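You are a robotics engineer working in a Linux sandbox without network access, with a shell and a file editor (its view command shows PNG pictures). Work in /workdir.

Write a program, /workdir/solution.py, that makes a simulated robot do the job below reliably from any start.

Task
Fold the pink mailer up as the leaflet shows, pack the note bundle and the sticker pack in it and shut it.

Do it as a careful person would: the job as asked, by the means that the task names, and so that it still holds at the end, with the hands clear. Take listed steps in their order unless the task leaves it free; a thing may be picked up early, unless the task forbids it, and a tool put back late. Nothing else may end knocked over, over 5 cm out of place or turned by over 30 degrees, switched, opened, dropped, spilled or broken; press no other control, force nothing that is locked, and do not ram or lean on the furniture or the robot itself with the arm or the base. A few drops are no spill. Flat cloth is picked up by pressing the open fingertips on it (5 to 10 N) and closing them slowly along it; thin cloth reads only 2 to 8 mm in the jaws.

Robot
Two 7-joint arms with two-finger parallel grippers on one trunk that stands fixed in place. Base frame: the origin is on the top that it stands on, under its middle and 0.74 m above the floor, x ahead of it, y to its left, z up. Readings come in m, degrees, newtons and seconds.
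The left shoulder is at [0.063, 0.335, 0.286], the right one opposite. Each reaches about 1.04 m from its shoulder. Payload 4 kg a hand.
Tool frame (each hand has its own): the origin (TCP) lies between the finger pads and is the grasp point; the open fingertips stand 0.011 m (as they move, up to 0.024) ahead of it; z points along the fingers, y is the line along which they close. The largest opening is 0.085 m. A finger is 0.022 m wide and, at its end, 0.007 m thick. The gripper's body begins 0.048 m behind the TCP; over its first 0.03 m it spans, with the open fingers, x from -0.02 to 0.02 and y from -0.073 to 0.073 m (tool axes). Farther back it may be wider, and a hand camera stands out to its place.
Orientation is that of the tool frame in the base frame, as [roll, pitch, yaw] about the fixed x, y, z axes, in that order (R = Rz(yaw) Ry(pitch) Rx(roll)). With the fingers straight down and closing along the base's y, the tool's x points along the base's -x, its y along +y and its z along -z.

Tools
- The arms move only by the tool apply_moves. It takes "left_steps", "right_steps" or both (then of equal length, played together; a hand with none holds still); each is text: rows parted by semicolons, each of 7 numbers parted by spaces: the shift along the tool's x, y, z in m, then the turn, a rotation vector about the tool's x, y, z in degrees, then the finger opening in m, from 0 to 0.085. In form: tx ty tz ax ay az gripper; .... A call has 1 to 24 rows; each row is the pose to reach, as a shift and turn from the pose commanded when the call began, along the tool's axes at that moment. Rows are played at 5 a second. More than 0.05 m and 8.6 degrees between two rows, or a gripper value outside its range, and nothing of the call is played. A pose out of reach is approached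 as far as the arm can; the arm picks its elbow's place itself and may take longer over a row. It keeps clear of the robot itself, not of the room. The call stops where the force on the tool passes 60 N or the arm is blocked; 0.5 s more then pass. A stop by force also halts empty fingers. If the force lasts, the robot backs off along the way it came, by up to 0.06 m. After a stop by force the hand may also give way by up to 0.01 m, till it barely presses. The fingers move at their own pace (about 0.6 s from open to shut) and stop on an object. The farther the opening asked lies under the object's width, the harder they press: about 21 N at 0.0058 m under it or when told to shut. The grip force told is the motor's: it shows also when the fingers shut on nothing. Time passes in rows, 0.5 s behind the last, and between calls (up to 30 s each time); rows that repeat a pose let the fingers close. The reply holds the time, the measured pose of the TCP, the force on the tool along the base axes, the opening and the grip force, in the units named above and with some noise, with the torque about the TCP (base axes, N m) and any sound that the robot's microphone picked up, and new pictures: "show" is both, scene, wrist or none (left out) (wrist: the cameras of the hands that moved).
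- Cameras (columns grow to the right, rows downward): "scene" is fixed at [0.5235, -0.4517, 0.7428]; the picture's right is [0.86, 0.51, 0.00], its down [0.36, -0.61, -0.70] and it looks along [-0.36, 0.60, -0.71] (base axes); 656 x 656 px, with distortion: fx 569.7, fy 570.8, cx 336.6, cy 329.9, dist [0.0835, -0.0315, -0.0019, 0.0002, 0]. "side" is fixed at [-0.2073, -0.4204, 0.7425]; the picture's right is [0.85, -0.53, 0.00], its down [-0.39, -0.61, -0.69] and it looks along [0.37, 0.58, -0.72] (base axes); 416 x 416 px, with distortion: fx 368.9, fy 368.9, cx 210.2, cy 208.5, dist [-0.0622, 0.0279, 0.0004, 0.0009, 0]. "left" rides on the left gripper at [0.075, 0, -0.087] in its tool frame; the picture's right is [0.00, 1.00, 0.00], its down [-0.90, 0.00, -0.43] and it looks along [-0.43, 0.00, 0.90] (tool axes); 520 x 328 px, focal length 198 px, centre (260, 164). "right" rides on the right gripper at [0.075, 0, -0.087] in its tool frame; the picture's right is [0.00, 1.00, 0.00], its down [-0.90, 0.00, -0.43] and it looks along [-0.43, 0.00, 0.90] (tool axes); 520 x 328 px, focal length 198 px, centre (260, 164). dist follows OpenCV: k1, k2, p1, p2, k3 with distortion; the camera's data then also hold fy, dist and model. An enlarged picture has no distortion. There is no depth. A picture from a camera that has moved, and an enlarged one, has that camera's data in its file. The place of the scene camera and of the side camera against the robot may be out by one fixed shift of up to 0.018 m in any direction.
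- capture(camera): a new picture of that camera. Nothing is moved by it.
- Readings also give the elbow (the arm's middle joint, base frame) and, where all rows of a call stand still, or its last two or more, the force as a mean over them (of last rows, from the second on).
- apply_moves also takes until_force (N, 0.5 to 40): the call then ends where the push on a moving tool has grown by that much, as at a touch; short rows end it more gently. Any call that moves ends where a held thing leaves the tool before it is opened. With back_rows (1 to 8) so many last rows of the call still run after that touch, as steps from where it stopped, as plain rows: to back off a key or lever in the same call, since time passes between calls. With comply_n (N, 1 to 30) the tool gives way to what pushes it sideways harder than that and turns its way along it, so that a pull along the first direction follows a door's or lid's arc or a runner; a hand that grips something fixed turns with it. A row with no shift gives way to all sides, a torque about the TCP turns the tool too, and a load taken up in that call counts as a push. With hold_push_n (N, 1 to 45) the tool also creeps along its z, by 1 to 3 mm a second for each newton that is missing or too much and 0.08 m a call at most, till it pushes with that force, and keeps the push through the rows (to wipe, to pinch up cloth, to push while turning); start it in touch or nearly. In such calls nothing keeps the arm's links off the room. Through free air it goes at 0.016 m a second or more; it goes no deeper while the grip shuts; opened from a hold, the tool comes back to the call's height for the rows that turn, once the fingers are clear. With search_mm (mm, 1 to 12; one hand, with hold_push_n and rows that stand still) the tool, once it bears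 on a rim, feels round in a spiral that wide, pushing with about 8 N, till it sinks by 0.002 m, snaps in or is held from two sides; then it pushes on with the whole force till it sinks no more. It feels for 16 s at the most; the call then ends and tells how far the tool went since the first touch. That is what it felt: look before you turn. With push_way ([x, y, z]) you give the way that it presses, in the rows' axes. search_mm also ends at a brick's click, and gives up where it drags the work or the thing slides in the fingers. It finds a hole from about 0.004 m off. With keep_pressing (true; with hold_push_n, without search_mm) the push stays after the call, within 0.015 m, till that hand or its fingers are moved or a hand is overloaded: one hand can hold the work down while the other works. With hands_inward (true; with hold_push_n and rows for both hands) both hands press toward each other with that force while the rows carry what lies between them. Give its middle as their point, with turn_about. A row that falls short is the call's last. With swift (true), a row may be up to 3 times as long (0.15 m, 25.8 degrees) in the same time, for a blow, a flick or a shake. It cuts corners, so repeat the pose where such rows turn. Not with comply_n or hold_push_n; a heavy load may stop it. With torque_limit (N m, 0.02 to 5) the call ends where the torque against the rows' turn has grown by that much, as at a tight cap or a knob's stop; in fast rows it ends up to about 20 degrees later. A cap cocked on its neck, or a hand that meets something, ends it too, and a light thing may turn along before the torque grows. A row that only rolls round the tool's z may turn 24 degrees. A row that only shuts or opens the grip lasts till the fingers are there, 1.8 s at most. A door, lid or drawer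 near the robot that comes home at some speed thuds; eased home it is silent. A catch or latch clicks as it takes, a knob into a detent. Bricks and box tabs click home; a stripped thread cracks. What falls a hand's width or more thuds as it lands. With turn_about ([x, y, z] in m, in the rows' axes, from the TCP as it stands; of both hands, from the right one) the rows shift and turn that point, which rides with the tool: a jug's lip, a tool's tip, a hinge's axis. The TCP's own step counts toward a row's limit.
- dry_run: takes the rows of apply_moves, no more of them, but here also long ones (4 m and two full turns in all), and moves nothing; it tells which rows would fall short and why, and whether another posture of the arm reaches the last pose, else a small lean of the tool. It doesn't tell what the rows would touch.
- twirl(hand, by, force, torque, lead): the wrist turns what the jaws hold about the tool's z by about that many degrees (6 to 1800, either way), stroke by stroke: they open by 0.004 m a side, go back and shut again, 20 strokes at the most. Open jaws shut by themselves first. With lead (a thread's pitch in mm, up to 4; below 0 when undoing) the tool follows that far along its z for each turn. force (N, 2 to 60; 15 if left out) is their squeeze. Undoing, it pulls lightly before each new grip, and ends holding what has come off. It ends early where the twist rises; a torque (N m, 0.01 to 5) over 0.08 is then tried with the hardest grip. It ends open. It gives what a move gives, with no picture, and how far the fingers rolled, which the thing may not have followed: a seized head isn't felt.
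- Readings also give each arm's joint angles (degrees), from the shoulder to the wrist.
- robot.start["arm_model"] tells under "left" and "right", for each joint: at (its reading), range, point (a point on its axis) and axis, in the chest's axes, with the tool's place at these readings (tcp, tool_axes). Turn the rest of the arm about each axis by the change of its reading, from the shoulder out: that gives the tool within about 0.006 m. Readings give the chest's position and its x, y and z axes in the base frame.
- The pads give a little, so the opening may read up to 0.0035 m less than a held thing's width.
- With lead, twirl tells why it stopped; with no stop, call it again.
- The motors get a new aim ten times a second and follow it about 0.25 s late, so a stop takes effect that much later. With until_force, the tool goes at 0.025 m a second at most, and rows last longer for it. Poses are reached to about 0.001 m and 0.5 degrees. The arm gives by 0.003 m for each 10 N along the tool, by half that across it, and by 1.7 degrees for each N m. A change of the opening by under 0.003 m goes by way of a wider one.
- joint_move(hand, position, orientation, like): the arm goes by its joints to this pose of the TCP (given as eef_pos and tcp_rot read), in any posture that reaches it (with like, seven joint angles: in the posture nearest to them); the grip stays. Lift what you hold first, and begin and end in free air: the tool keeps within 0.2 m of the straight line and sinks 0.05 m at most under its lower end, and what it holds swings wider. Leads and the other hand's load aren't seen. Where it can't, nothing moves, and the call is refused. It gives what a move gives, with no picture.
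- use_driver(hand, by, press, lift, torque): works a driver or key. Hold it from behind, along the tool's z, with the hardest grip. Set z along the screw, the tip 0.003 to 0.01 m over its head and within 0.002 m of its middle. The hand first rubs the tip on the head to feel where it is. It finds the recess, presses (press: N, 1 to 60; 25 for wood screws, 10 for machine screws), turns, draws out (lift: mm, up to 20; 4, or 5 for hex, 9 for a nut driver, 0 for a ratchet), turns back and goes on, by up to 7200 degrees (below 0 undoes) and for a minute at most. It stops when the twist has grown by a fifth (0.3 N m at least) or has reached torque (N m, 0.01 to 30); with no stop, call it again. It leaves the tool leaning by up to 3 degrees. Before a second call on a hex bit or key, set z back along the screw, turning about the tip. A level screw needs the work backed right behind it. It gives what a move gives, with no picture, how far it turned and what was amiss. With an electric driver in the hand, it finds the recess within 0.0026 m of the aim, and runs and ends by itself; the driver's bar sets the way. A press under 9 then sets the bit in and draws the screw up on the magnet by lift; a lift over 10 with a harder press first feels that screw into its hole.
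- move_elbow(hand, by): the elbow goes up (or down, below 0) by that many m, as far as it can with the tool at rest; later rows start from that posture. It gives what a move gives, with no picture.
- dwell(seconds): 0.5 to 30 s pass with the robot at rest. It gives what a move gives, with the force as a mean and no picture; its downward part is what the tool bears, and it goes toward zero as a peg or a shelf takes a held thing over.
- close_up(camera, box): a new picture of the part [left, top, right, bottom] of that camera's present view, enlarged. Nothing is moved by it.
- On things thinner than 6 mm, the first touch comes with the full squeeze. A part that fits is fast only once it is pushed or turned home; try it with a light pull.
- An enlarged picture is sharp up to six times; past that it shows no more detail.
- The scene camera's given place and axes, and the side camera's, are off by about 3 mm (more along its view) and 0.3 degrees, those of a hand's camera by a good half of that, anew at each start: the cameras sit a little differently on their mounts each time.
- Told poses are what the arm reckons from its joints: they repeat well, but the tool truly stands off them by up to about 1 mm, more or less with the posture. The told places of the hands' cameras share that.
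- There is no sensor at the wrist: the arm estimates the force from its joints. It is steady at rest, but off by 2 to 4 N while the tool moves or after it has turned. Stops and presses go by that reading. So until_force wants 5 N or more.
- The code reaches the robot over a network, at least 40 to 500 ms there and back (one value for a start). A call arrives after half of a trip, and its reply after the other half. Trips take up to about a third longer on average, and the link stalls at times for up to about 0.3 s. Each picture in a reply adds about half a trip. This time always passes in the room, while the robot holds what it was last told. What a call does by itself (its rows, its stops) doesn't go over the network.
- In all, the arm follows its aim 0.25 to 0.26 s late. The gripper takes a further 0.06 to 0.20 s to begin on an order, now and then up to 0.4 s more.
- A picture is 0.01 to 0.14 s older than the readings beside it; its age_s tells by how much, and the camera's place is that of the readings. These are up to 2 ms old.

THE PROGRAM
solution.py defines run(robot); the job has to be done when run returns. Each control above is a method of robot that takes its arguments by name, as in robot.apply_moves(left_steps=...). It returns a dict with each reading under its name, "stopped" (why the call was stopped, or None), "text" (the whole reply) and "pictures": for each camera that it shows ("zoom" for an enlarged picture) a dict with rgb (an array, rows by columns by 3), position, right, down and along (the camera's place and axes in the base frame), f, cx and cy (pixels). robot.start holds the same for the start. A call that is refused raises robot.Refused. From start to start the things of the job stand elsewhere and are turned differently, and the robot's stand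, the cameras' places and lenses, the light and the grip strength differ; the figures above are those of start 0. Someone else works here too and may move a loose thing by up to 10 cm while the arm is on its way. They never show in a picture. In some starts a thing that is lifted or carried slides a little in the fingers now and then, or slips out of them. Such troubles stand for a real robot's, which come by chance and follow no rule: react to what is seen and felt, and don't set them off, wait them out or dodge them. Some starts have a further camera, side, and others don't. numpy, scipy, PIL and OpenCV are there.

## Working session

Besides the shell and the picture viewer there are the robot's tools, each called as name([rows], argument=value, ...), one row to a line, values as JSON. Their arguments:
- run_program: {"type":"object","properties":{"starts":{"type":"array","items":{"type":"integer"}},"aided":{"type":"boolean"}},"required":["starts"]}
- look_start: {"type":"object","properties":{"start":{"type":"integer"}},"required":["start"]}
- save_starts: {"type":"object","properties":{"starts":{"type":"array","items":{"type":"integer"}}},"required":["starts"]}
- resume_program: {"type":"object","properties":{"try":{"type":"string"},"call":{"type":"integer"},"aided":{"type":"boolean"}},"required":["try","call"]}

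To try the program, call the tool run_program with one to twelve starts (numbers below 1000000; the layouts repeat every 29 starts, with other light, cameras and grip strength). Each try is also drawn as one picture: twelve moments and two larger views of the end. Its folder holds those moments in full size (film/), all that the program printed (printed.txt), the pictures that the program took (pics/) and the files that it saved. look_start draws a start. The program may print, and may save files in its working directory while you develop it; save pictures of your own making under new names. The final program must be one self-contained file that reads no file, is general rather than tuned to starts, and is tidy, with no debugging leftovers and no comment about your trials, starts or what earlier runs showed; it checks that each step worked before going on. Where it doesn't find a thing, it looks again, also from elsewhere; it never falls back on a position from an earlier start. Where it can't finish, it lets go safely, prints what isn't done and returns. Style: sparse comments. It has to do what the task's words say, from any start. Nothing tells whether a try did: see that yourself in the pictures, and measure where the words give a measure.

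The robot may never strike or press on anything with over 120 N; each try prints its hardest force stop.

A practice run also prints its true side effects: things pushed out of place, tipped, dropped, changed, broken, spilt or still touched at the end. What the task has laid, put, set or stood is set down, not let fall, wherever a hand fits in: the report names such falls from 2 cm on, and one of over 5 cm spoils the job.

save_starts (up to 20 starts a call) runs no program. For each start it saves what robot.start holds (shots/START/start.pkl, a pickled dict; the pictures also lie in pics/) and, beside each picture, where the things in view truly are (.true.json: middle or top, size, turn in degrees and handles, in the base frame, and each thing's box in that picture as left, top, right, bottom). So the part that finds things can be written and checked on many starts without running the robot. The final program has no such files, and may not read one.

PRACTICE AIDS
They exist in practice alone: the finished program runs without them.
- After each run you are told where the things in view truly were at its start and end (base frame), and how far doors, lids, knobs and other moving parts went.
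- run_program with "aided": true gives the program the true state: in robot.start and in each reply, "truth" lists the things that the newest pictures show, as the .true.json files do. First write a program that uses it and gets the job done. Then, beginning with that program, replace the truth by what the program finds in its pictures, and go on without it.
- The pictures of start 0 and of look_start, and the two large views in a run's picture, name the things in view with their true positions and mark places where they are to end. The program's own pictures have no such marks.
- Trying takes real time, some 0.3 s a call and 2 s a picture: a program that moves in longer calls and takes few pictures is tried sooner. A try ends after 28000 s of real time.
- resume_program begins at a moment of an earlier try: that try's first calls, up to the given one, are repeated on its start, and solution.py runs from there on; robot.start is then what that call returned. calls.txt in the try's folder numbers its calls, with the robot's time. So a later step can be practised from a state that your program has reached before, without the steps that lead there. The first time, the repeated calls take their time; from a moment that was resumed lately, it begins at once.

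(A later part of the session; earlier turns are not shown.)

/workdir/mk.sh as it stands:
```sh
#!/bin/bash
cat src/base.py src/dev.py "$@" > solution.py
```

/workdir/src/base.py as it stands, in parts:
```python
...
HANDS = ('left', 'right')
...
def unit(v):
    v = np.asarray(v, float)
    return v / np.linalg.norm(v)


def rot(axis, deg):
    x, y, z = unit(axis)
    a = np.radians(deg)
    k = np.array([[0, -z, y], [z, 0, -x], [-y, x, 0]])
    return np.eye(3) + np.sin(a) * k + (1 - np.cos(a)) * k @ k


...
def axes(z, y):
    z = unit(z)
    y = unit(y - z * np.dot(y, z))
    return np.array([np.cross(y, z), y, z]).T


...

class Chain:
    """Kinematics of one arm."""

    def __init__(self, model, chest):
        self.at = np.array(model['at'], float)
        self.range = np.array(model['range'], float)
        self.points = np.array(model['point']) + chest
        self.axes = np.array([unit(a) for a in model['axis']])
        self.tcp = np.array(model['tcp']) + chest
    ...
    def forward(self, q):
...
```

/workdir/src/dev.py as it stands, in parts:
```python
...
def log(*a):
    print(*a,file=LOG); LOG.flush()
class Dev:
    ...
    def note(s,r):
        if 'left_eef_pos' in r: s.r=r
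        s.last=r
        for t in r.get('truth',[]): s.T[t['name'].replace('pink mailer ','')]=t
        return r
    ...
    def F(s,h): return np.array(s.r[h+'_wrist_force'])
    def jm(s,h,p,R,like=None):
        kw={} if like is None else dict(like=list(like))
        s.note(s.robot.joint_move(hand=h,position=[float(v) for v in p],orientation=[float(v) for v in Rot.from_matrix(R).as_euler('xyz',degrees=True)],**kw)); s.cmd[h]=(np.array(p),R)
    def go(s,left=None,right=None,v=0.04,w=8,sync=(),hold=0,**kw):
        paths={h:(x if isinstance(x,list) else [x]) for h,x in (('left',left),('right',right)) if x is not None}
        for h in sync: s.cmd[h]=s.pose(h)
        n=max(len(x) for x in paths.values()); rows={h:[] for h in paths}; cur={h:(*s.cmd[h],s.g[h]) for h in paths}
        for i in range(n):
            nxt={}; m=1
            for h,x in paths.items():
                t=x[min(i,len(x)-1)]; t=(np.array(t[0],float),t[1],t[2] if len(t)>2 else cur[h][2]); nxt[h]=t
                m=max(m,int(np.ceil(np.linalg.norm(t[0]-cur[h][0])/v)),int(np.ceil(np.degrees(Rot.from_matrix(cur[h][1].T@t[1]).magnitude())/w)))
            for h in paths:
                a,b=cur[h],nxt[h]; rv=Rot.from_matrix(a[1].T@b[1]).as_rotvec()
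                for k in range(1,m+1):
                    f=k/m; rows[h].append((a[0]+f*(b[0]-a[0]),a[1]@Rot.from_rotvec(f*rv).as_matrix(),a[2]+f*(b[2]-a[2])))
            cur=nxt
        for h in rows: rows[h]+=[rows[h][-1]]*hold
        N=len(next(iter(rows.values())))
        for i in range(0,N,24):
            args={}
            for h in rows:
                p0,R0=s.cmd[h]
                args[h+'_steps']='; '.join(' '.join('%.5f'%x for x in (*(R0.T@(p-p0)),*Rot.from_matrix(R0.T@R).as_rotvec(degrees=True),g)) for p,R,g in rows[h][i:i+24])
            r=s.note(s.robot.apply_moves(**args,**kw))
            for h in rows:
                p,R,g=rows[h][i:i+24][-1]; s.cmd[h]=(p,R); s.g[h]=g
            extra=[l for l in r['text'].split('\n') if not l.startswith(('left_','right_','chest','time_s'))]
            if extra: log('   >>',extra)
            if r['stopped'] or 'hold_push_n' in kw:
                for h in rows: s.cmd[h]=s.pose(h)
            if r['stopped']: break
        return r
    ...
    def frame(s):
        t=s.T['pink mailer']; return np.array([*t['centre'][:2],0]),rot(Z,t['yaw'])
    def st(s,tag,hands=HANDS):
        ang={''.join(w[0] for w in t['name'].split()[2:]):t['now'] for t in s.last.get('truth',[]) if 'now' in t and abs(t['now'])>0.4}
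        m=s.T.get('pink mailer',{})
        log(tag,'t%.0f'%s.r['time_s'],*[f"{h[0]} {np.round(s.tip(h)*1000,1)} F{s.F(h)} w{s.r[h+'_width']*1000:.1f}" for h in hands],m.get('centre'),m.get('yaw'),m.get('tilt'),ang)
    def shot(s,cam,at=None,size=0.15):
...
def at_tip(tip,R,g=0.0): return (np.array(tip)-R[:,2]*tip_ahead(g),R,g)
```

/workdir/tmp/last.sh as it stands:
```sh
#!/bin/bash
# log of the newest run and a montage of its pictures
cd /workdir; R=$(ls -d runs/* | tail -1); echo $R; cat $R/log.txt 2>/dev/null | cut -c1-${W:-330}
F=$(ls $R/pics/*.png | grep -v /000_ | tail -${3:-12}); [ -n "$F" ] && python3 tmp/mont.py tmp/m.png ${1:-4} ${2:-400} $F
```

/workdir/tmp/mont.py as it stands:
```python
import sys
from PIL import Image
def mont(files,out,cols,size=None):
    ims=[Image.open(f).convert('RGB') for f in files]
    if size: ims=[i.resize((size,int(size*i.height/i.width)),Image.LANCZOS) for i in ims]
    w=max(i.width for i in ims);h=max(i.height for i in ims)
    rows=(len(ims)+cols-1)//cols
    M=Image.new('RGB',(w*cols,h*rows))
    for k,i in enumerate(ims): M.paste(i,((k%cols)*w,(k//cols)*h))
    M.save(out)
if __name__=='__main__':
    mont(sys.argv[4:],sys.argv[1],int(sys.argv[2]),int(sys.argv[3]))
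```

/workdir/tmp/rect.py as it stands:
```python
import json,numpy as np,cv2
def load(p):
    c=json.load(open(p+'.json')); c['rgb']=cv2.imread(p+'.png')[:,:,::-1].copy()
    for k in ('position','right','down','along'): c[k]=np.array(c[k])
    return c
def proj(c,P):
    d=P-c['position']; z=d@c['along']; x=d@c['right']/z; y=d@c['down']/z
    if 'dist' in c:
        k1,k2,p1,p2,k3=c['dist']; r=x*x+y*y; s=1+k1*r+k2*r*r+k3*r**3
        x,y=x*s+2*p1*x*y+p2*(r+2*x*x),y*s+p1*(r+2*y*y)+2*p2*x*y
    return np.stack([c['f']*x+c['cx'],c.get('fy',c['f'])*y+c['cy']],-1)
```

View /workdir/tmp/m.png

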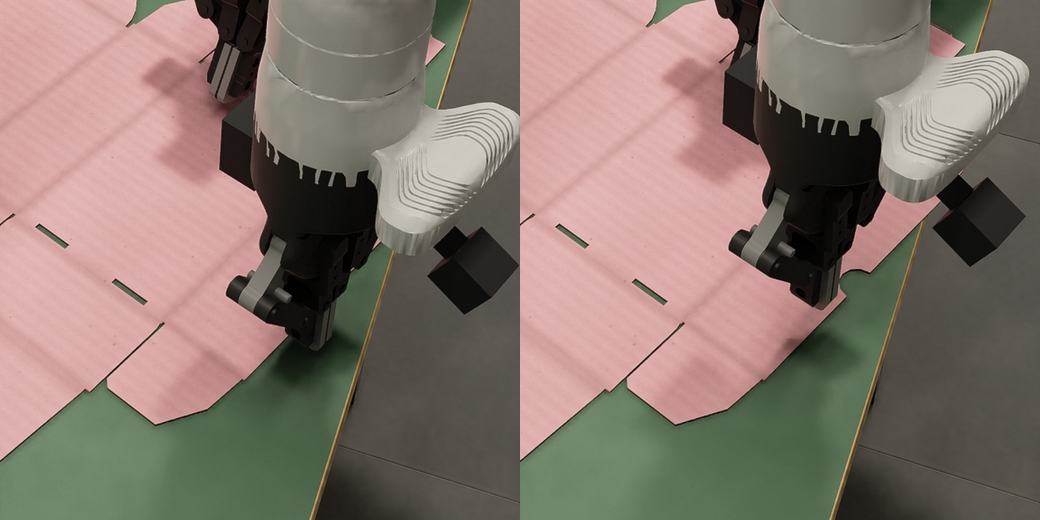

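```bash
cd /workdir; cat > tmp/k.py <<'E'
exec(open('/workdir/src/base.py').read())
import pickle
np.set_printoptions(precision=4,suppress=True,linewidth=200)
for s in (0,6):
  d=pickle.load(open(f'/workdir/shots/{s}/start.pkl','rb'))
  for h in HANDS:
    c=Chain(d['arm_model'][h],np.array(d['chest position']))
    p,R,P,D=c.forward(np.zeros(7)); print(h,c.at,p,R.round(2).tolist()); 
    if s==0: print(np.c_[P,D])
for s in range(0,29,3):
  d=pickle.load(open(f'/workdir/shots/{s}/start.pkl','rb')); print(d['left_joint angles'],d['right_joint angles'])
E
python3 tmp/k.py
cat > tmp/top.py <<'E'
import sys; sys.path.insert(0,'/workdir/tmp')
from rect import *
s=0.35
xs=np.arange(650,-250,-1/s)/1000; ys=np.arange(700,-700,-1/s)/1000
Yy,Xx=np.meshgrid(ys,xs);P=np.stack([Xx,Yy,0*Xx],-1)
outs=[]
for n in range(29):
    out=np.zeros(Xx.shape+(3,),np.uint8)
    for cam in ('side','scene','left','right'):
        c=load(f'/workdir/shots/{n}/pics/000_{cam}'); uv=proj(c,P).astype(np.float32)-0.5;H,W=c['rgb'].shape[:2]
        im=cv2.remap(c['rgb'],uv[...,0],uv[...,1],cv2.INTER_LINEAR); m=(uv[...,0]>0)&(uv[...,0]<W-1)&(uv[...,1]>0)&(uv[...,1]<H-1)&((P-c['position'])@c['along']>0)
        if cam!='side':
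            hs=cv2.cvtColor(im,cv2.COLOR_RGB2HSV); m&=(hs[...,1]>45)&(hs[...,2]>50)|(out.sum(-1)==0)
        out[m]=im[m]
    for v in (0,300,400): cv2.line(out,(0,int((650-v)*s)),(1000,int((650-v)*s)),(255,255,0))
    cv2.putText(out,str(n),(5,20),0,0.7,(255,255,255),2); outs.append(out)
outs+=[outs[0]*0]*3
cv2.imwrite('/workdir/tmp/m.png',np.vstack([np.hstack(outs[i:i+4]) for i in range(0,32,4)])[:,:,::-1])
E
python3 tmp/top.py
```

```text
left [  28.99   21.56   66.15   99.82  -20.61   72.19 -137.87] [0.0602 0.3288 1.3304] [[-1.0, 0.0, 0.0], [-0.0, -1.0, 0.0], [0.0, 0.0, 1.0]]
[[ 0.0601  0.3301  0.1574  0.      0.     -1.    ]
 [ 0.0601  0.3355  0.2857  0.      1.      0.    ]
 [ 0.0601  0.3418  0.4961  0.0001  0.      1.    ]
 [ 0.0601  0.3354  0.7065 -0.      1.     -0.0001]
 [ 0.0601  0.3291  0.9149  0.0001  0.0001  1.    ]
 [ 0.0601  0.329   1.0209 -0.0001  1.     -0.0001]
 [ 0.0602  0.3288  1.1884  0.      0.      1.    ]]
right [ 51.66  29.07  -0.16  78.85   0.01  72.04 128.13] [ 0.06   -0.3286  1.3303] [[-1.0, -0.0, -0.0], [0.0, -1.0, -0.0], [-0.0, -0.0, 1.0]]
[[ 0.0601 -0.3299  0.1574  0.      0.      1.    ]
 [ 0.0601 -0.3352  0.2857 -0.0001  1.      0.    ]
 [ 0.0601 -0.3416  0.4961 -0.      0.     -1.    ]
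 [ 0.0601 -0.3353  0.7065 -0.0001  1.      0.    ]
 [ 0.06   -0.3289  0.915   0.0001  0.0001 -1.    ]
 [ 0.0601 -0.3287  1.0208 -0.      1.      0.0001]
 [ 0.0601 -0.3286  1.1883  0.      0.0001 -1.    ]]
left [-28.62  30.89 -63.08  88.41  27.87  77.88 142.96] [0.0598 0.3287 1.3303] [[-1.0, 0.0, -0.0], [-0.0, -1.0, -0.0], [-0.0, -0.0, 1.0]]
right [  2.05  22.81 -36.4   90.62  14.04  71.25 139.06] [ 0.0598 -0.3286  1.3304] [[-1.0, -0.0, -0.0], [0.0, -1.0, 0.0], [-0.0, 0.0, 1.0]]
[29.0, 21.6, 66.2, 99.8, -20.6, 72.2, -137.9] [51.7, 29.1, -0.2, 78.8, 0.0, 72.0, 128.1]
[-10.5, 13.3, -38.1, 93.7, 8.4, 75.9, 150.9] [-40.3, 36.6, -82.5, 88.9, 36.3, 86.4, 137.0]
[-28.6, 30.9, -63.1, 88.4, 27.9, 77.9, 143.0] [2.0, 22.8, -36.4, 90.6, 14.0, 71.3, 139.1]
[-6.7, 24.8, 34.1, 80.8, -13.9, 78.7, -138.9] [46.1, 37.5, -0.6, 55.5, 0.4, 87.0, 133.4]
[6.4, 22.4, -33.5, 84.2, 12.6, 77.0, 139.3] [-24.0, 30.8, -55.7, 91.5, 26.5, 71.9, 143.5]
[-53.5, 34.9, -84.4, 100.6, 35.7, 78.0, 141.9] [16.9, 22.4, -22.1, 78.2, 8.3, 81.0, 141.2]
[27.4, 7.9, 46.4, 94.4, -5.8, 80.1, -160.2] [46.9, 24.4, -0.6, 86.1, 0.2, 69.5, 132.3]
[17.9, 35.0, 59.2, 85.1, -30.4, 77.2, -136.5] [47.8, 26.5, -2.0, 84.2, 1.0, 69.3, 130.1]
[6.8, 24.3, -32.2, 90.8, 13.6, 68.8, 138.3] [-23.6, 27.7, -52.6, 90.0, 22.7, 73.6, 147.7]
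[-2.0, 19.4, -37.1, 91.3, 12.1, 73.3, 143.0] [-25.2, 28.2, -52.2, 94.3, 23.5, 69.3, 147.9]
```

View /workdir/tmp/m.png

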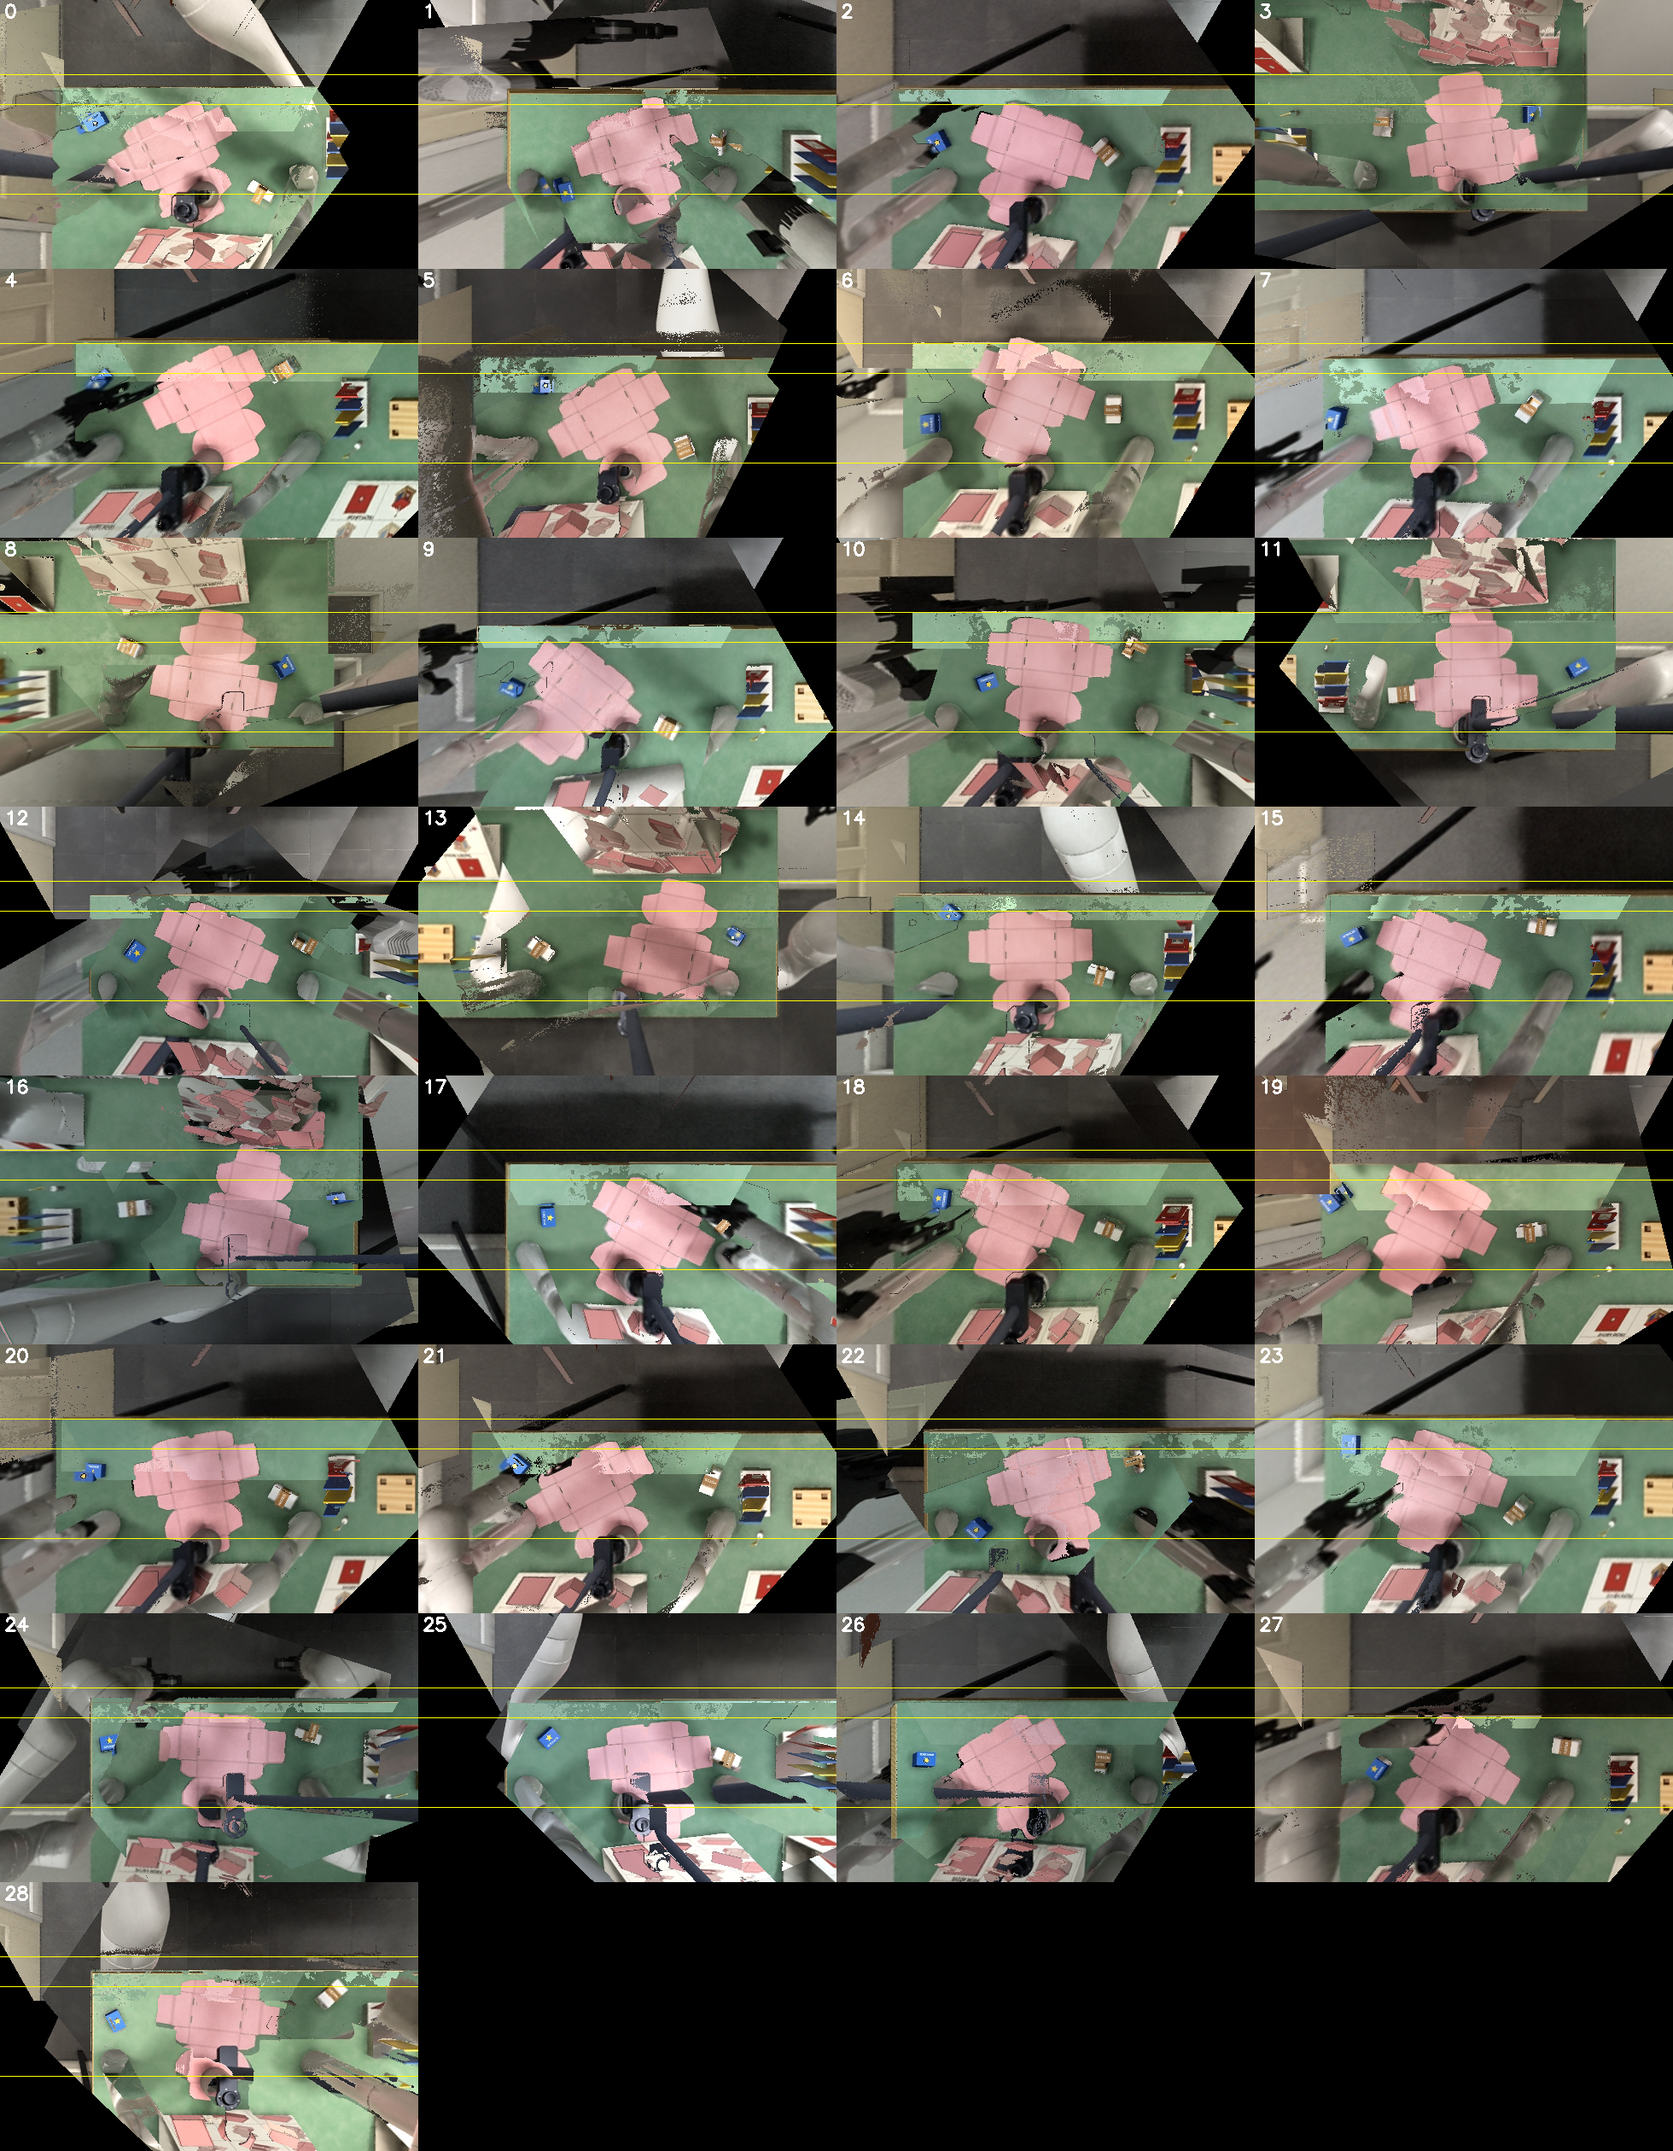

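```bash
cd /workdir
python3 - <<'E'
s=open('/workdir/src/base.py').read()
s=s[:s.index('class Chain:')]
s+='''UPPER, FORE, WRIST = 0.4208, 0.3143, 0.3095
LIMITS = np.array([[-175, 175], [-126, 126], [-175, 175], [2, 145], [-175, 175], [-117, 117], [-175, 175]], float)
SIGN = {'left': 1, 'right': -1}
SWIVELS = np.arange(-100.0, 101.0, 10.0)


def shoulder(hand):
    return np.array([0.06, 0.33 * SIGN[hand], 0.2857])


def wrap(deg):
    return (np.asarray(deg) + 180) % 360 - 180


def postures(hand, p, R, swivels=SWIVELS):
    """Joint angles [wrist branch, swivel, joint] and elbows for a tool pose, or None."""
    s = SIGN[hand]
    w = p - WRIST * R[:, 2] - shoulder(hand)
    d = np.linalg.norm(w)
    if not 0.15 < d < UPPER + FORE - 0.002:
        return None
    n = w / d
    up = unit(Z - n * n[2] + 1e-9)
    along = (UPPER ** 2 - FORE ** 2 + d * d) / (2 * d)
    a = np.radians(np.asarray(swivels, float))[:, None]
    elbow = along * n + np.sqrt(UPPER ** 2 - along ** 2) * (np.cos(a) * up + s * np.sin(a) * np.cross(up, n))
    u, f = elbow / UPPER, (w - elbow) / FORE
    a1 = np.arctan2(u[:, 1], u[:, 0])
    a4 = np.cross(u, f)
    a4 /= np.linalg.norm(a4, axis=1)[:, None]
    a2 = np.stack([-np.sin(a1), np.cos(a1), 0 * a1], 1)
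    flip = np.where((a2 * a4).sum(1) < 0, -1.0, 1.0)
    a2 *= flip[:, None]

    def turn(v0, v1, about):
        return np.degrees(np.arctan2((np.cross(v0, v1) * about).sum(-1), (v0 * v1).sum(-1)))

    out = []
    for branch in (1, -1):
        a6 = branch * np.cross(f, R[:, 2]) + 1e-9
        a6 /= np.linalg.norm(a6, axis=1)[:, None]
        out.append(np.stack([-s * turn(Y, a2, Z), turn(Z, u, a2), s * turn(a2, a4, u), turn(u, f, a4),
                             s * turn(a4, a6, f), turn(f, R[:, 2], a6), s * turn(a6, -R[:, 1], R[:, 2])], 1))
    return np.array(out), elbow + shoulder(hand)


def slack(q):
    return np.minimum(q - LIMITS[:, 0], LIMITS[:, 1] - q).min(-1)
'''
open('/workdir/src/base.py','w').write(s)
s=open('/workdir/src/dev.py').read()
s=s.replace("""        kw={} if like is None else dict(like=list(like))
""","""        if like is None:
            q,e=postures(h,np.array(p),R); sc=np.minimum(slack(q),35)-0.25*np.abs(SWIVELS-sw)-np.array([0,15])[:,None]*br+np.minimum(np.abs(q[...,5]),25)
            like=q.reshape(-1,7)[sc.argmax()]
        kw=dict(like=[float(x) for x in like])
""").replace("def jm(s,h,p,R,like=None):","def jm(s,h,p,R,g=None,like=None,sw=10,br=1):").replace("s.cmd[h]=(np.array(p),R)\n    def go","s.cmd[h]=(np.array(p),R); log('jm',h,np.round(like),s.r[h+'_joint angles'])\n    def go")
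s=s.replace("'chest','time_s'","'chest','time_s','left joints allow','right joints allow'")
open('/workdir/src/dev.py','w').write(s)
E
cat > tmp/k.py <<'E'
exec(open('/workdir/src/base.py').read())
import pickle
np.set_printoptions(precision=1,suppress=True,linewidth=200)
for s in (0,6):
  d=pickle.load(open(f'/workdir/shots/{s}/start.pkl','rb'))
  for h in HANDS:
    q,e=postures(h,np.array(d[h+'_eef_pos']),Rot.from_euler('xyz',d[h+'_tcp_rot'],degrees=True).as_matrix(),np.arange(-90,90))
    i=np.linalg.norm(e-d[h+'_elbow'],axis=1).argmin(); print(h,i-90,q[0,i],d[h+'_joint angles'])
E
python3 tmp/k.py
cat > exp/e2.py <<'E'
def run(robot):
    d=Dev(robot)
    c,M=d.frame(); ex,ey=M[:,0],M[:,1]
    W=lambda x,y,z: c+M@np.array([x,y,z])/1000
    RL=rot(ey,10)@axes(-Z,ey)
    if RL[:,0]@ex<0: RL=RL@rot(Z,180)
    RR=axes(-Z,ex)
    if RR[:,0]@ey>0: RR=RR@rot(Z,180)
    d.jm('right',*at_tip(W(-45,-130,100),RR))
    d.jm('left',*at_tip(W(65,20,100),RL))
    d.go(left=at_tip(W(65,20,10),RL),right=at_tip(W(-45,-130,8),RR),sync=HANDS,hold=3); d.st('over')
    d.go(left=d.cmd['left'],hold=10,hold_push_n=20,keep_pressing=True); d.st('press')
    d.go(right=at_tip(W(-45,-128,-0.4),RR))
    for y in (-124,-122,-120):
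        d.go(right=at_tip(W(-45,y,-0.4),RR),hold=2); d.st('y%d'%y)
    def arc(a,r): return at_tip(W(-45,-56-11-r*np.cos(np.radians(a)),r*np.sin(np.radians(a))),RR)
    for a in (3,6,10,15,20,30,40):
        d.go(right=arc(a,53),v=0.002); d.shot('scene',W(0,-50,0),0.15) if a in (10,40) else 0; d.st('a%d'%a)
E
./mk.sh exp/e2.py
```

```text
left -25 [  25.9   22.5   62.2   98.3  -20.8   71.8 -138.9] [29.0, 21.6, 66.2, 99.8, -20.6, 72.2, -137.9]
right 2 [ 49.7  29.   -3.6  78.9   1.8  72.  126.5] [51.7, 29.1, -0.2, 78.8, 0.0, 72.0, 128.1]
left 34 [-30.8  30.1 -66.1  89.7  27.8  78.4 142. ] [-28.6, 30.9, -63.1, 88.4, 27.9, 77.9, 143.0]
right 17 [ -0.3  22.3 -39.7  91.6  14.8  71.5 137.8] [2.0, 22.8, -36.4, 90.6, 14.0, 71.3, 139.1]
```

run_program(starts=[6], aided=true)

```text
start 6: the program ran to its end; ended at 42 s after 17 calls; force stops 0; side effects: wj mailer is still touched; picture: runs/007_start6/film.png
truly, at the start (base frame, m): pink mailer middle [0.279, 0.023, 0.001], turned 69.0 degrees; note bundle middle [0.199, -0.245, 0.009], turned 1.0 degrees; pink mailer inside top [0.275, 0.024, 0.002], turned 69.0 degrees; sticker pack middle [0.155, 0.344, 0.009], turned 3.0 degrees; pink mailer left front ear middle [0.318, -0.108, 0.001], turned to -0.0 degrees (shut 90.0, open 0.0); pink mailer front wall middle [0.358, -0.007, 0.001], turned to 0.0 degrees (shut 90.0, open 0.0); pink mailer right inner wall middle [0.342, 0.187, 0.001], turned to 0.0 degrees (shut 90.0, open 0.0); pink mailer right wall top middle [0.331, 0.158, 0.001], turned to 0.0 degrees (shut 90.0, open 0.0); pink mailer right front ear middle [0.395, 0.094, 0.001], turned to -0.0 degrees (shut 90.0, open 0.0); pink mailer left outer wall middle [0.238, -0.084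, 0.001], turned to -0.0 degrees (shut 90.0, open 0.0); pink mailer left wall top middle [0.227, -0.113, 0.001], turned to 0.0 degrees (shut 90.0, open 0.0); pink mailer right outer wall middle [0.32, 0.13, 0.001], turned to -0.0 degrees (shut 90.0, open 0.0); pink mailer left inner wall middle [0.216, -0.141, 0.001], turned to 0.0 degrees (shut 90.0, open 0.0); pink mailer right back ear middle [0.241, 0.154, 0.001], turned to 0.0 degrees (shut 90.0, open 0.0); pink mailer left back ear middle [0.163, -0.048, 0.001], turned to 0.0 degrees (shut 90.0, open 0.0); pink mailer back wall middle [0.2, 0.053, 0.001], turned to -0.0 degrees (shut 90.0, open 0.0)
truly, at the end (base frame, m): pink mailer middle [0.277, 0.022, 0.001], turned 68.0 degrees; note bundle middle [0.199, -0.245, 0.009], turned 1.0 degrees; pink mailer inside top [0.274, 0.024, 0.002], turned 68.0 degrees; sticker pack middle [0.155, 0.344, 0.009], turned 3.0 degrees; pink mailer right outer wall middle [0.321, 0.128, 0.001], turned to 0.0 degrees (shut 90.0, open 0.0); pink mailer front wall middle [0.355, -0.009, 0.001], turned to 0.0 degrees (shut 90.0, open 0.0); pink mailer right back ear middle [0.241, 0.154, 0.001], turned to 0.0 degrees (shut 90.0, open 0.0); pink mailer right wall top middle [0.332, 0.157, 0.001], turned to -0.0 degrees (shut 90.0, open 0.0); pink mailer left front ear middle [0.313, -0.109, 0.001], turned to -0.0 degrees (shut 90.0, open 0.0); pink mailer back wall middle [0.199, 0.054, 0.001], turned to 0.0 degrees (shut 90.0, open 0.0); pink mailer right inner wall middle [0.344, 0.185, 0.001], turned to -0.0 degrees (shut 90.0, open 0.0); pink mailer right front ear middle [0.395, 0.091, 0.001], turned to 0.0 degrees (shut 90.0, open 0.0); pink mailer left outer wall middle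 [0.234, -0.084, 0.001], turned to -0.0 degrees (shut 90.0, open 0.0); pink mailer right lid wing middle [0.158, 0.178, 0.001], turned to 0.0 degrees (shut 90.0, open 0.0); pink mailer left wall top middle [0.222, -0.112, 0.001], turned to -0.0 degrees (shut 90.0, open 0.0); pink mailer lid middle [0.122, 0.086, 0.001], turned to -0.0 degrees (shut 90.0, open 0.0)
truly, parts that move: pink mailer left front ear turns from 90 (shut) to 0 (open) degrees: -0 at the start, -0 to -0 on the way, -0 at the end; pink mailer front wall turns from 90 (shut) to 0 (open) degrees: 0 at the start, 0 to 4.6 on the way, 0 at the end; pink mailer right inner wall turns from 90 (shut) to 0 (open) degrees: 0 at the start, 0 to 0 on the way, -0 at the end; pink mailer right wall top turns from 90 (shut) to 0 (open) degrees: 0 at the start, 0 to 0 on the way, -0 at the end; pink mailer right front ear turns from 90 (shut) to 0 (open) degrees: -0 at the start, -0 to -0 on the way, 0 at the end; pink mailer left outer wall turns from 90 (shut) to 0 (open) degrees: -0 at the start, -0 to -0 on the way, -0 at the end; pink mailer left wall top turns from 90 (shut) to 0 (open) degrees: 0 at the start, 0 to 0 on the way, -0 at the end; pink mailer right outer wall turns from 90 (shut) to 0 (open) degrees: -0 at the start, -0 to -0 on the way, 0 at the end
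```

```bash
cd /workdir; tmp/last.sh 2 520
```

```text
runs/007_start6
jm right [ 25.  29. -20. 107.  13.  46. -73.] [26.4, 29.4, -17.7, 107.0, 12.0, 45.3, -71.4]
jm left [  15.   19.  -28.  128.   -1.   32. -110.] [15.2, 20.2, -27.0, 126.9, -1.0, 31.6, -108.5]
over t26 l [283.6  90.8  10.1] F[-4.8  2.1  2.4] w0.0 r [384.  -65.4   7.8] F[ 1.7 -6.9  1.8] w0.0 [0.279, 0.023, 0.001] 69.0 0 {}
press t29 l [282.7  90.5   2.8] F[-4.2  6.9 19.8] w0.0 r [384.1 -65.4   8.1] F[-0.2 -6.9  1.2] w0.0 [0.279, 0.023, 0.001] 69.0 0 {}
y-124 t31 l [282.7  90.4   2.8] F[-4.4  7.1 19.8] w0.0 r [378.5 -63.6  -0.5] F[-0.3 -6.3  0.4] w0.0 [0.279, 0.023, 0.001] 69.0 0 {}
y-122 t32 l [282.7  90.4   2.8] F[-4.3  6.9 19.5] w0.0 r [378.2 -63.7  -0.5] F[ 2.7 -8.5  1.4] w0.0 [0.279, 0.023, 0.001] 69.0 0 {}
y-120 t34 l [282.5  90.2   2.8] F[-4.2  6.1 19.5] w0.0 r [376.8 -64.2  -0.3] F[  4.7 -10.9   0.1] w0.0 [0.278, 0.023, 0.001] 68.0 0 {}
a3 t34 l [282.3  90.1   2.8] F[-5.9  5.8 20.4] w0.0 r [375.8 -64.4   1.8] F[ 3.2 -9.1 -0.2] w0.0 [0.277, 0.023, 0.001] 68.0 0 {'fw': 2.3}
a6 t35 l [282.3  90.1   2.8] F[-5.9  5.6 20.4] w0.0 r [375.8 -64.    4.6] F[  2.1 -11.4  -0.9] w0.0 [0.277, 0.023, 0.001] 68.0 0 {'fw': 4.6}
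a10 t36 l [282.3  90.1   2.8] F[-5.8  5.5 20.2] w0.0 r [373.7 -62.1   9.1] F[ 0.4 -5.9  0. ] w0.0 [0.277, 0.023, 0.001] 68.0 0 {}
a15 t38 l [282.3  90.    2.8] F[-5.6  5.4 20.5] w0.0 r [373.7 -60.9  13.6] F[-1.5 -6.   0.7] w0.0 [0.277, 0.023, 0.001] 68.0 0 {}
a20 t39 l [282.3  90.    2.8] F[-5.5  5.4 20.3] w0.0 r [371.9 -61.   18.3] F[ 1.7 -4.9 -0.8] w0.0 [0.277, 0.023, 0.001] 68.0 0 {}
a30 t40 l [282.3  90.    2.8] F[-5.7  5.8 20. ] w0.0 r [368.5 -59.5  26.5] F[-0.2 -5.9 -0.4] w0.0 [0.277, 0.022, 0.001] 68.0 0 {}
a40 t42 l [282.4  90.    2.8] F[-5.9  5.7 19.7] w0.0 r [364.2 -57.4  34.4] F[-0.1 -6.   0.5] w0.0 [0.277, 0.022, 0.001] 68.0 0 {}
```

```bash
cd /workdir; cat > exp/e2.py <<'E'
def run(robot):
    d=Dev(robot)
    c,M=d.frame(); ex,ey=M[:,0],M[:,1]
    W=lambda x,y,z: c+M@np.array([x,y,z])/1000
    RL=rot(ex,-8)@axes(-Z,ex)
    if RL[:,0]@ey<0: RL=RL@rot(Z,180)
    RR=axes(-Z,ex)
    if RR[:,0]@ey>0: RR=RR@rot(Z,180)
    x=-30
    d.jm('right',*at_tip(W(x,-130,100),RR))
    d.jm('left',*at_tip(W(x,45,100),RL))
    d.go(left=at_tip(W(x,45,10),RL,0.07),right=at_tip(W(x,-130,8),RR),sync=HANDS,hold=3); d.st('over')
    d.go(left=d.cmd['left'],hold=10,hold_push_n=25,keep_pressing=True); d.st('press')
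    d.go(right=at_tip(W(x,-128,-0.8),RR))
    for y in (-122,-119):
        d.go(right=at_tip(W(x,y,-0.8),RR),hold=2); d.st('y%d'%y)
    def arc(a,r): return at_tip(W(x,-56-11-r*np.cos(np.radians(a)),r*np.sin(np.radians(a))),RR)
    for a in (5,10,20,30,40,50):
        d.go(right=arc(a,52),v=0.004); d.st('a%d'%a)
    d.shot('scene',W(0,-50,0),0.15)
    d.go(right=arc(50,70),v=0.005); d.st('rel',[])
    for i in range(2): d.note(robot.dwell(seconds=3)); d.st('dwell',[])
    def arc2(a,r,t): return at_tip(W(x,-56-r*np.cos(np.radians(a))-11*np.cos(np.radians(t)),r*np.sin(np.radians(a))-11*np.sin(np.radians(t))),rot(ex,t)@RR)
    d.go(right=[at_tip(W(x,-135,40),RR),at_tip(W(x,-135,2),RR),at_tip(W(x,-115,2),RR)],v=0.01); d.st('under',['right'])
    for a in (70,90,110,130,150):
        d.go(right=[arc2(b,40,min(30,b/3)) for b in range(a-50,a+1,10)],hold=2); d.st('a%d'%a,['right'])
        d.go(right=[arc2(b,40,min(30,b/3)) for b in range(a,a-51,-10)],hold=2); d.st('rel',['right'])
    for i in range(2): d.note(robot.dwell(seconds=5)); d.st('dwell',[])
    d.shot('scene',W(0,-50,0),0.15)
E
./mk.sh exp/e2.py
```

```text
(no output)
```

run_program(starts=[6], aided=true)

```text
start 6: the program ran to its end; ended at 73 s after 31 calls; force stops 0; side effects: wj mailer is still touched; wj mailer front is still touched; picture: runs/008_start6/film.png
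truly, at the start (base frame, m): pink mailer middle [0.279, 0.023, 0.001], turned 69.0 degrees; note bundle middle [0.199, -0.245, 0.009], turned 1.0 degrees; pink mailer inside top [0.275, 0.024, 0.002], turned 69.0 degrees; sticker pack middle [0.155, 0.344, 0.009], turned 3.0 degrees; pink mailer left front ear middle [0.318, -0.108, 0.001], turned to -0.0 degrees (shut 90.0, open 0.0); pink mailer front wall middle [0.358, -0.007, 0.001], turned to 0.0 degrees (shut 90.0, open 0.0); pink mailer right inner wall middle [0.342, 0.187, 0.001], turned to 0.0 degrees (shut 90.0, open 0.0); pink mailer right wall top middle [0.331, 0.158, 0.001], turned to 0.0 degrees (shut 90.0, open 0.0); pink mailer right front ear middle [0.395, 0.094, 0.001], turned to -0.0 degrees (shut 90.0, open 0.0); pink mailer left outer wall middle [0.238, -0.084, 0.001], turned to -0.0 degrees (shut 90.0, open 0.0); pink mailer left wall top middle [0.227, -0.113, 0.001], turned to 0.0 degrees (shut 90.0, open 0.0); pink mailer right outer wall middle [0.32, 0.13, 0.001], turned to -0.0 degrees (shut 90.0, open 0.0); pink mailer left inner wall middle [0.216, -0.141, 0.001], turned to 0.0 degrees (shut 90.0, open 0.0); pink mailer right back ear middle [0.241, 0.154, 0.001], turned to 0.0 degrees (shut 90.0, open 0.0); pink mailer left back ear middle [0.163, -0.048, 0.001], turned to 0.0 degrees (shut 90.0, open 0.0); pink mailer back wall middle [0.2, 0.053, 0.001], turned to -0.0 degrees (shut 90.0, open 0.0)
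truly, at the end (base frame, m): pink mailer middle [0.279, 0.022, 0.001], turned 69.0 degrees; note bundle middle [0.199, -0.245, 0.009], turned 1.0 degrees; pink mailer inside top [0.275, 0.024, 0.002], turned 69.0 degrees; sticker pack middle [0.155, 0.344, 0.009], turned 3.0 degrees; pink mailer front wall middle [0.326, 0.004, 0.029], turned to 101.6 degrees (shut 90.0, open 0.0); pink mailer back wall middle [0.2, 0.053, 0.001], turned to 0.2 degrees (shut 90.0, open 0.0); pink mailer left front ear middle [0.289, -0.097, 0.028], turned to -4.6 degrees (shut 90.0, open 0.0); pink mailer left back ear middle [0.163, -0.049, 0.001], turned to 0.1 degrees (shut 90.0, open 0.0); pink mailer left outer wall middle [0.238, -0.085, 0.001], turned to 0.1 degrees (shut 90.0, open 0.0); pink mailer left wall top middle [0.227, -0.113, 0.001], turned to -0.0 degrees (shut 90.0, open 0.0); pink mailer lid middle [0.123, 0.083, 0.001], turned to -0.1 degrees (shut 90.0, open 0.0); pink mailer right front ear middle [0.367, 0.104, 0.028], turned to -4.6 degrees (shut 90.0, open 0.0); pink mailer left lid wing middle [0.085, -0.009, 0.001], turned to 0.0 degrees (shut 90.0, open 0.0); pink mailer right back ear middle [0.241, 0.153, 0.001], turned to 0.1 degrees (shut 90.0, open 0.0); pink mailer left inner wall middle [0.216, -0.142, 0.001], turned to -0.0 degrees (shut 90.0, open 0.0); pink mailer right outer wall middle [0.32, 0.129, 0.001], turned to 0.1 degrees (shut 90.0, open 0.0)
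truly, parts that move: pink mailer left front ear turns from 90 (shut) to 0 (open) degrees: -0 at the start, -16.7 to -0 on the way, -4.6 at the end; pink mailer front wall turns from 90 (shut) to 0 (open) degrees: 0 at the start, 0 to 146.3 on the way, 101.6 at the end; pink mailer right inner wall turns from 90 (shut) to 0 (open) degrees: 0 at the start, 0 to 0 on the way, 0 at the end; pink mailer right wall top turns from 90 (shut) to 0 (open) degrees: 0 at the start, 0 to 0 on the way, 0 at the end; pink mailer right front ear turns from 90 (shut) to 0 (open) degrees: -0 at the start, -16.7 to -0 on the way, -4.6 at the end; pink mailer left outer wall turns from 90 (shut) to 0 (open) degrees: -0 at the start, -0 to 0.2 on the way, 0.1 at the end; pink mailer left wall top turns from 90 (shut) to 0 (open) degrees: 0 at the start, 0 to 0 on the way, -0 at the end; pink mailer right outer wall turns from 90 (shut) to 0 (open) degrees: -0 at the start, -0 to 0.2 on the way, 0.1 at the end
```

```bash
cd /workdir; tmp/last.sh 2 520
```

```text
runs/008_start6
jm right [ 27.  30. -19. 105.  13.  47. -73.] [28.4, 30.7, -16.5, 104.4, 11.4, 46.6, -71.4]
jm left [ 47.  21. -26. 124.  28.  35. 107.] [46.4, 22.2, -27.4, 123.1, 28.9, 35.7, 105.7]
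over t17 l [225.8  10.8   9.8] F[-0.2 -1.  -0.9] w70.0 r [389.7 -51.8   8.3] F[-1.8 -5.   0.3] w0.0 [0.279, 0.023, 0.001] 69.0 0 {}
press t20 l [226.6   9.4   2.8] F[-2.3  1.2 22.7] w72.4 r [389.8 -51.8   8.4] F[-1.7 -5.4  1.2] w0.0 [0.279, 0.023, 0.001] 69.0 0 {}
y-122 t22 l [226.6   9.5   2.8] F[-2.3  1.3 25.2] w72.8 r [383.9 -49.7  -0.2] F[ 6.2 -9.2  0.7] w0.0 [0.279, 0.023, 0.001] 69.0 0 {}
y-119 t23 l [226.6   9.5   2.8] F[-2.3  1.6 25. ] w72.8 r [383.9 -49.7   0.2] F[  8.6 -10.1   0.2] w0.0 [0.279, 0.023, 0.001] 69.0 0 {}
a5 t24 l [226.5   9.5   2.8] F[-2.4  1.7 25.1] w72.8 r [383.9 -49.7   5.3] F[ 6.2 -9.1  1.5] w0.0 [0.279, 0.023, 0.002] 69.0 1 {'bw': 1.5, 'fw': 1.6}
a10 t25 l [226.5   9.5   2.8] F[-2.5  1.7 25.5] w72.8 r [383.5 -49.4   9.5] F[  7.8 -11.4   0.3] w0.0 [0.279, 0.023, 0.003] 69.0 2 {'bw': 2.4, 'fw': 3.2}
a20 t26 l [226.4   9.6   2.9] F[-2.9  1.7 26.1] w72.8 r [382.4 -49.   19.2] F[  9.7 -11.4   0.3] w0.0 [0.279, 0.023, 0.005] 69.0 4 {'bw': 4.3, 'fw': 7.3}
a30 t27 l [226.3   9.6   2.8] F[-3.1  2.3 26.1] w72.8 r [379.7 -48.1  27.6] F[  7.9 -12.6   1.6] w0.0 [0.279, 0.023, 0.004] 69.0 3 {'bw': 3.3, 'fw': 19.3}
a40 t28 l [226.3   9.6   2.8] F[-3.3  2.2 25.9] w72.8 r [372.6 -45.2  35.3] F[ 5.2 -8.3  2.6] w0.0 [0.279, 0.023, 0.001] 69.0 0 {'fw': 38.7}
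a50 t30 l [226.3   9.6   2.8] F[-3.3  2.  26.2] w72.8 r [365.4 -41.5  41.8] F[ 3.6 -9.1  1.6] w0.0 [0.279, 0.023, 0.001] 69.0 0 {'fw': 50.6}
rel t31 [0.279, 0.023, 0.001] 69.0 0 {'fw': 21.6}
dwell t34 [0.279, 0.023, 0.001] 69.0 0 {'fw': 21.6}
dwell t38 [0.279, 0.023, 0.001] 69.0 0 {'fw': 21.6}
under t41 r [379.9 -47.5   3.6] F[  6.3 -10.7   2.3] w0.0 [0.279, 0.023, 0.001] 69.0 0 {'fw': 24.0}
a70 t43 r [343.4 -33.7  33.1] F[ 2.  -7.2  2.1] w0.0 [0.279, 0.023, 0.008] 69.0 7 {'fw': 56.2, 'bw': 6.9}
rel t45 r [366.4 -42.4  13.1] F[-1.7 -6.6  2.4] w0.0 [0.279, 0.023, 0.003] 69.0 2 {'fw': 42.8, 'bw': 1.6}
a90 t47 r [331.1 -28.9  35.6] F[ 3.5 -6.6  0.1] w0.0 [0.279, 0.023, 0.007] 69.0 6 {'fw': 80.5, 'bw': 6.5}
rel t49 r [359.1 -39.9  24. ] F[ 0.8 -6.3  1.1] w0.0 [0.279, 0.023, 0.003] 69.0 2 {'fw': 50.3, 'bw': 1.8}
a110 t52 r [318.3 -23.9  32.9] F[ 5.4 -6.3  1.4] w0.0 [0.279, 0.023, 0.005] 69.0 4 {'fw': 109.5, 'bw': 3.7}
rel t54 r [349.5 -36.   31.4] F[-0.5 -3.9  0.4] w0.0 [0.279, 0.023, 0.001] 69.0 0 {'fw': 63.3}
a130 t56 r [306.4 -19.1  25.9] F[ 3.6 -6.7  3.2] w0.0 [0.279, 0.023, 0.001] 69.0 0 {'fw': 130.7}
rel t58 r [337.3 -31.2  35.1] F[ 0.7 -7.   0.3] w0.0 [0.279, 0.022, 0.001] 69.0 0 {'fw': 80.0}
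a150 t60 r [299.7 -16.7  17.3] F[ 5.1 -8.7  8.8] w0.0 [0.279, 0.022, 0.001] 69.0 0 {'fw': 146.3, 'lfe': -16.7, 'rfe': -16.7}
rel t62 r [323.2 -26.1  34.5] F[-0.4 -4.3  0.7] w0.0 [0.279, 0.022, 0.001] 69.0 0 {'fw': 101.3, 'lfe': -4.7, 'rfe': -4.7}
dwell t68 [0.279, 0.022, 0.001] 69.0 0 {'fw': 101.5, 'lfe': -4.7, 'rfe': -4.7}
dwell t73 [0.279, 0.022, 0.001] 69.0 0 {'fw': 101.6, 'lfe': -4.6, 'rfe': -4.6}
```

```bash
cd /workdir
cat runs/008_start6/calls.txt | sed -n 12,20p; cat > exp/e3.py <<'E'
def run(robot):
    d=Dev(robot); d.shot('scene')
    c,M=d.frame(); ex,ey=M[:,0],M[:,1]
    W=lambda x,y,z: c+M@np.array([x,y,z])/1000
    RL=rot(ex,-8)@axes(-Z,ex)
    if RL[:,0]@ey<0: RL=RL@rot(Z,180)
    RR=axes(-Z,ex)
    if RR[:,0]@ey>0: RR=RR@rot(Z,180)
    x=-30
    d.go(left=[at_tip(W(x,45,20),RL,0.07),at_tip(W(x,22,15),RL,0.07)])
    d.go(left=d.cmd['left'],hold=10,hold_push_n=25,keep_pressing=True); d.st('press')
    def arc2(a,r,t): return at_tip(W(x,-56-r*np.cos(np.radians(a))-11*np.cos(np.radians(t)),max(2,r*np.sin(np.radians(a))-11*np.sin(np.radians(t)))),rot(ex,t)@RR)
    d.go(right=[at_tip(W(x,-135,40),RR),at_tip(W(x,-135,2),RR),at_tip(W(x,-125,2),RR)],v=0.02); d.st('under',['right'])
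    for a,t in ((70,0),(90,0),(90,0),(90,0),(90,15),(110,0),(130,0),(140,0),(140,15)):
        d.go(right=[arc2(b,40,min(30,b/3)) for b in range(a//3,a+1,10)]+[arc2(a,40,min(30,a/3))],hold=2); d.st('a%d'%a,['right'])
        if t: d.note(robot.dwell(seconds=t)); d.st('dwell',['right'])
        d.go(right=[arc2(b,40,min(30,b/3)) for b in range(a,a//3,-10)]+[at_tip(W(x,-125,20),RR)],hold=2); d.st('rel',['right'])
    d.note(robot.dwell(seconds=20)); d.st('dwell',[])
E
./mk.sh exp/e3.py
```

```text
12 28.4 s apply_moves
13 29.5 s apply_moves
14 29.6 s close_up
15 31.0 s apply_moves
16 34.5 s dwell
17 38.1 s dwell
18 40.7 s apply_moves
19 42.8 s apply_moves
20 45.0 s apply_moves
```

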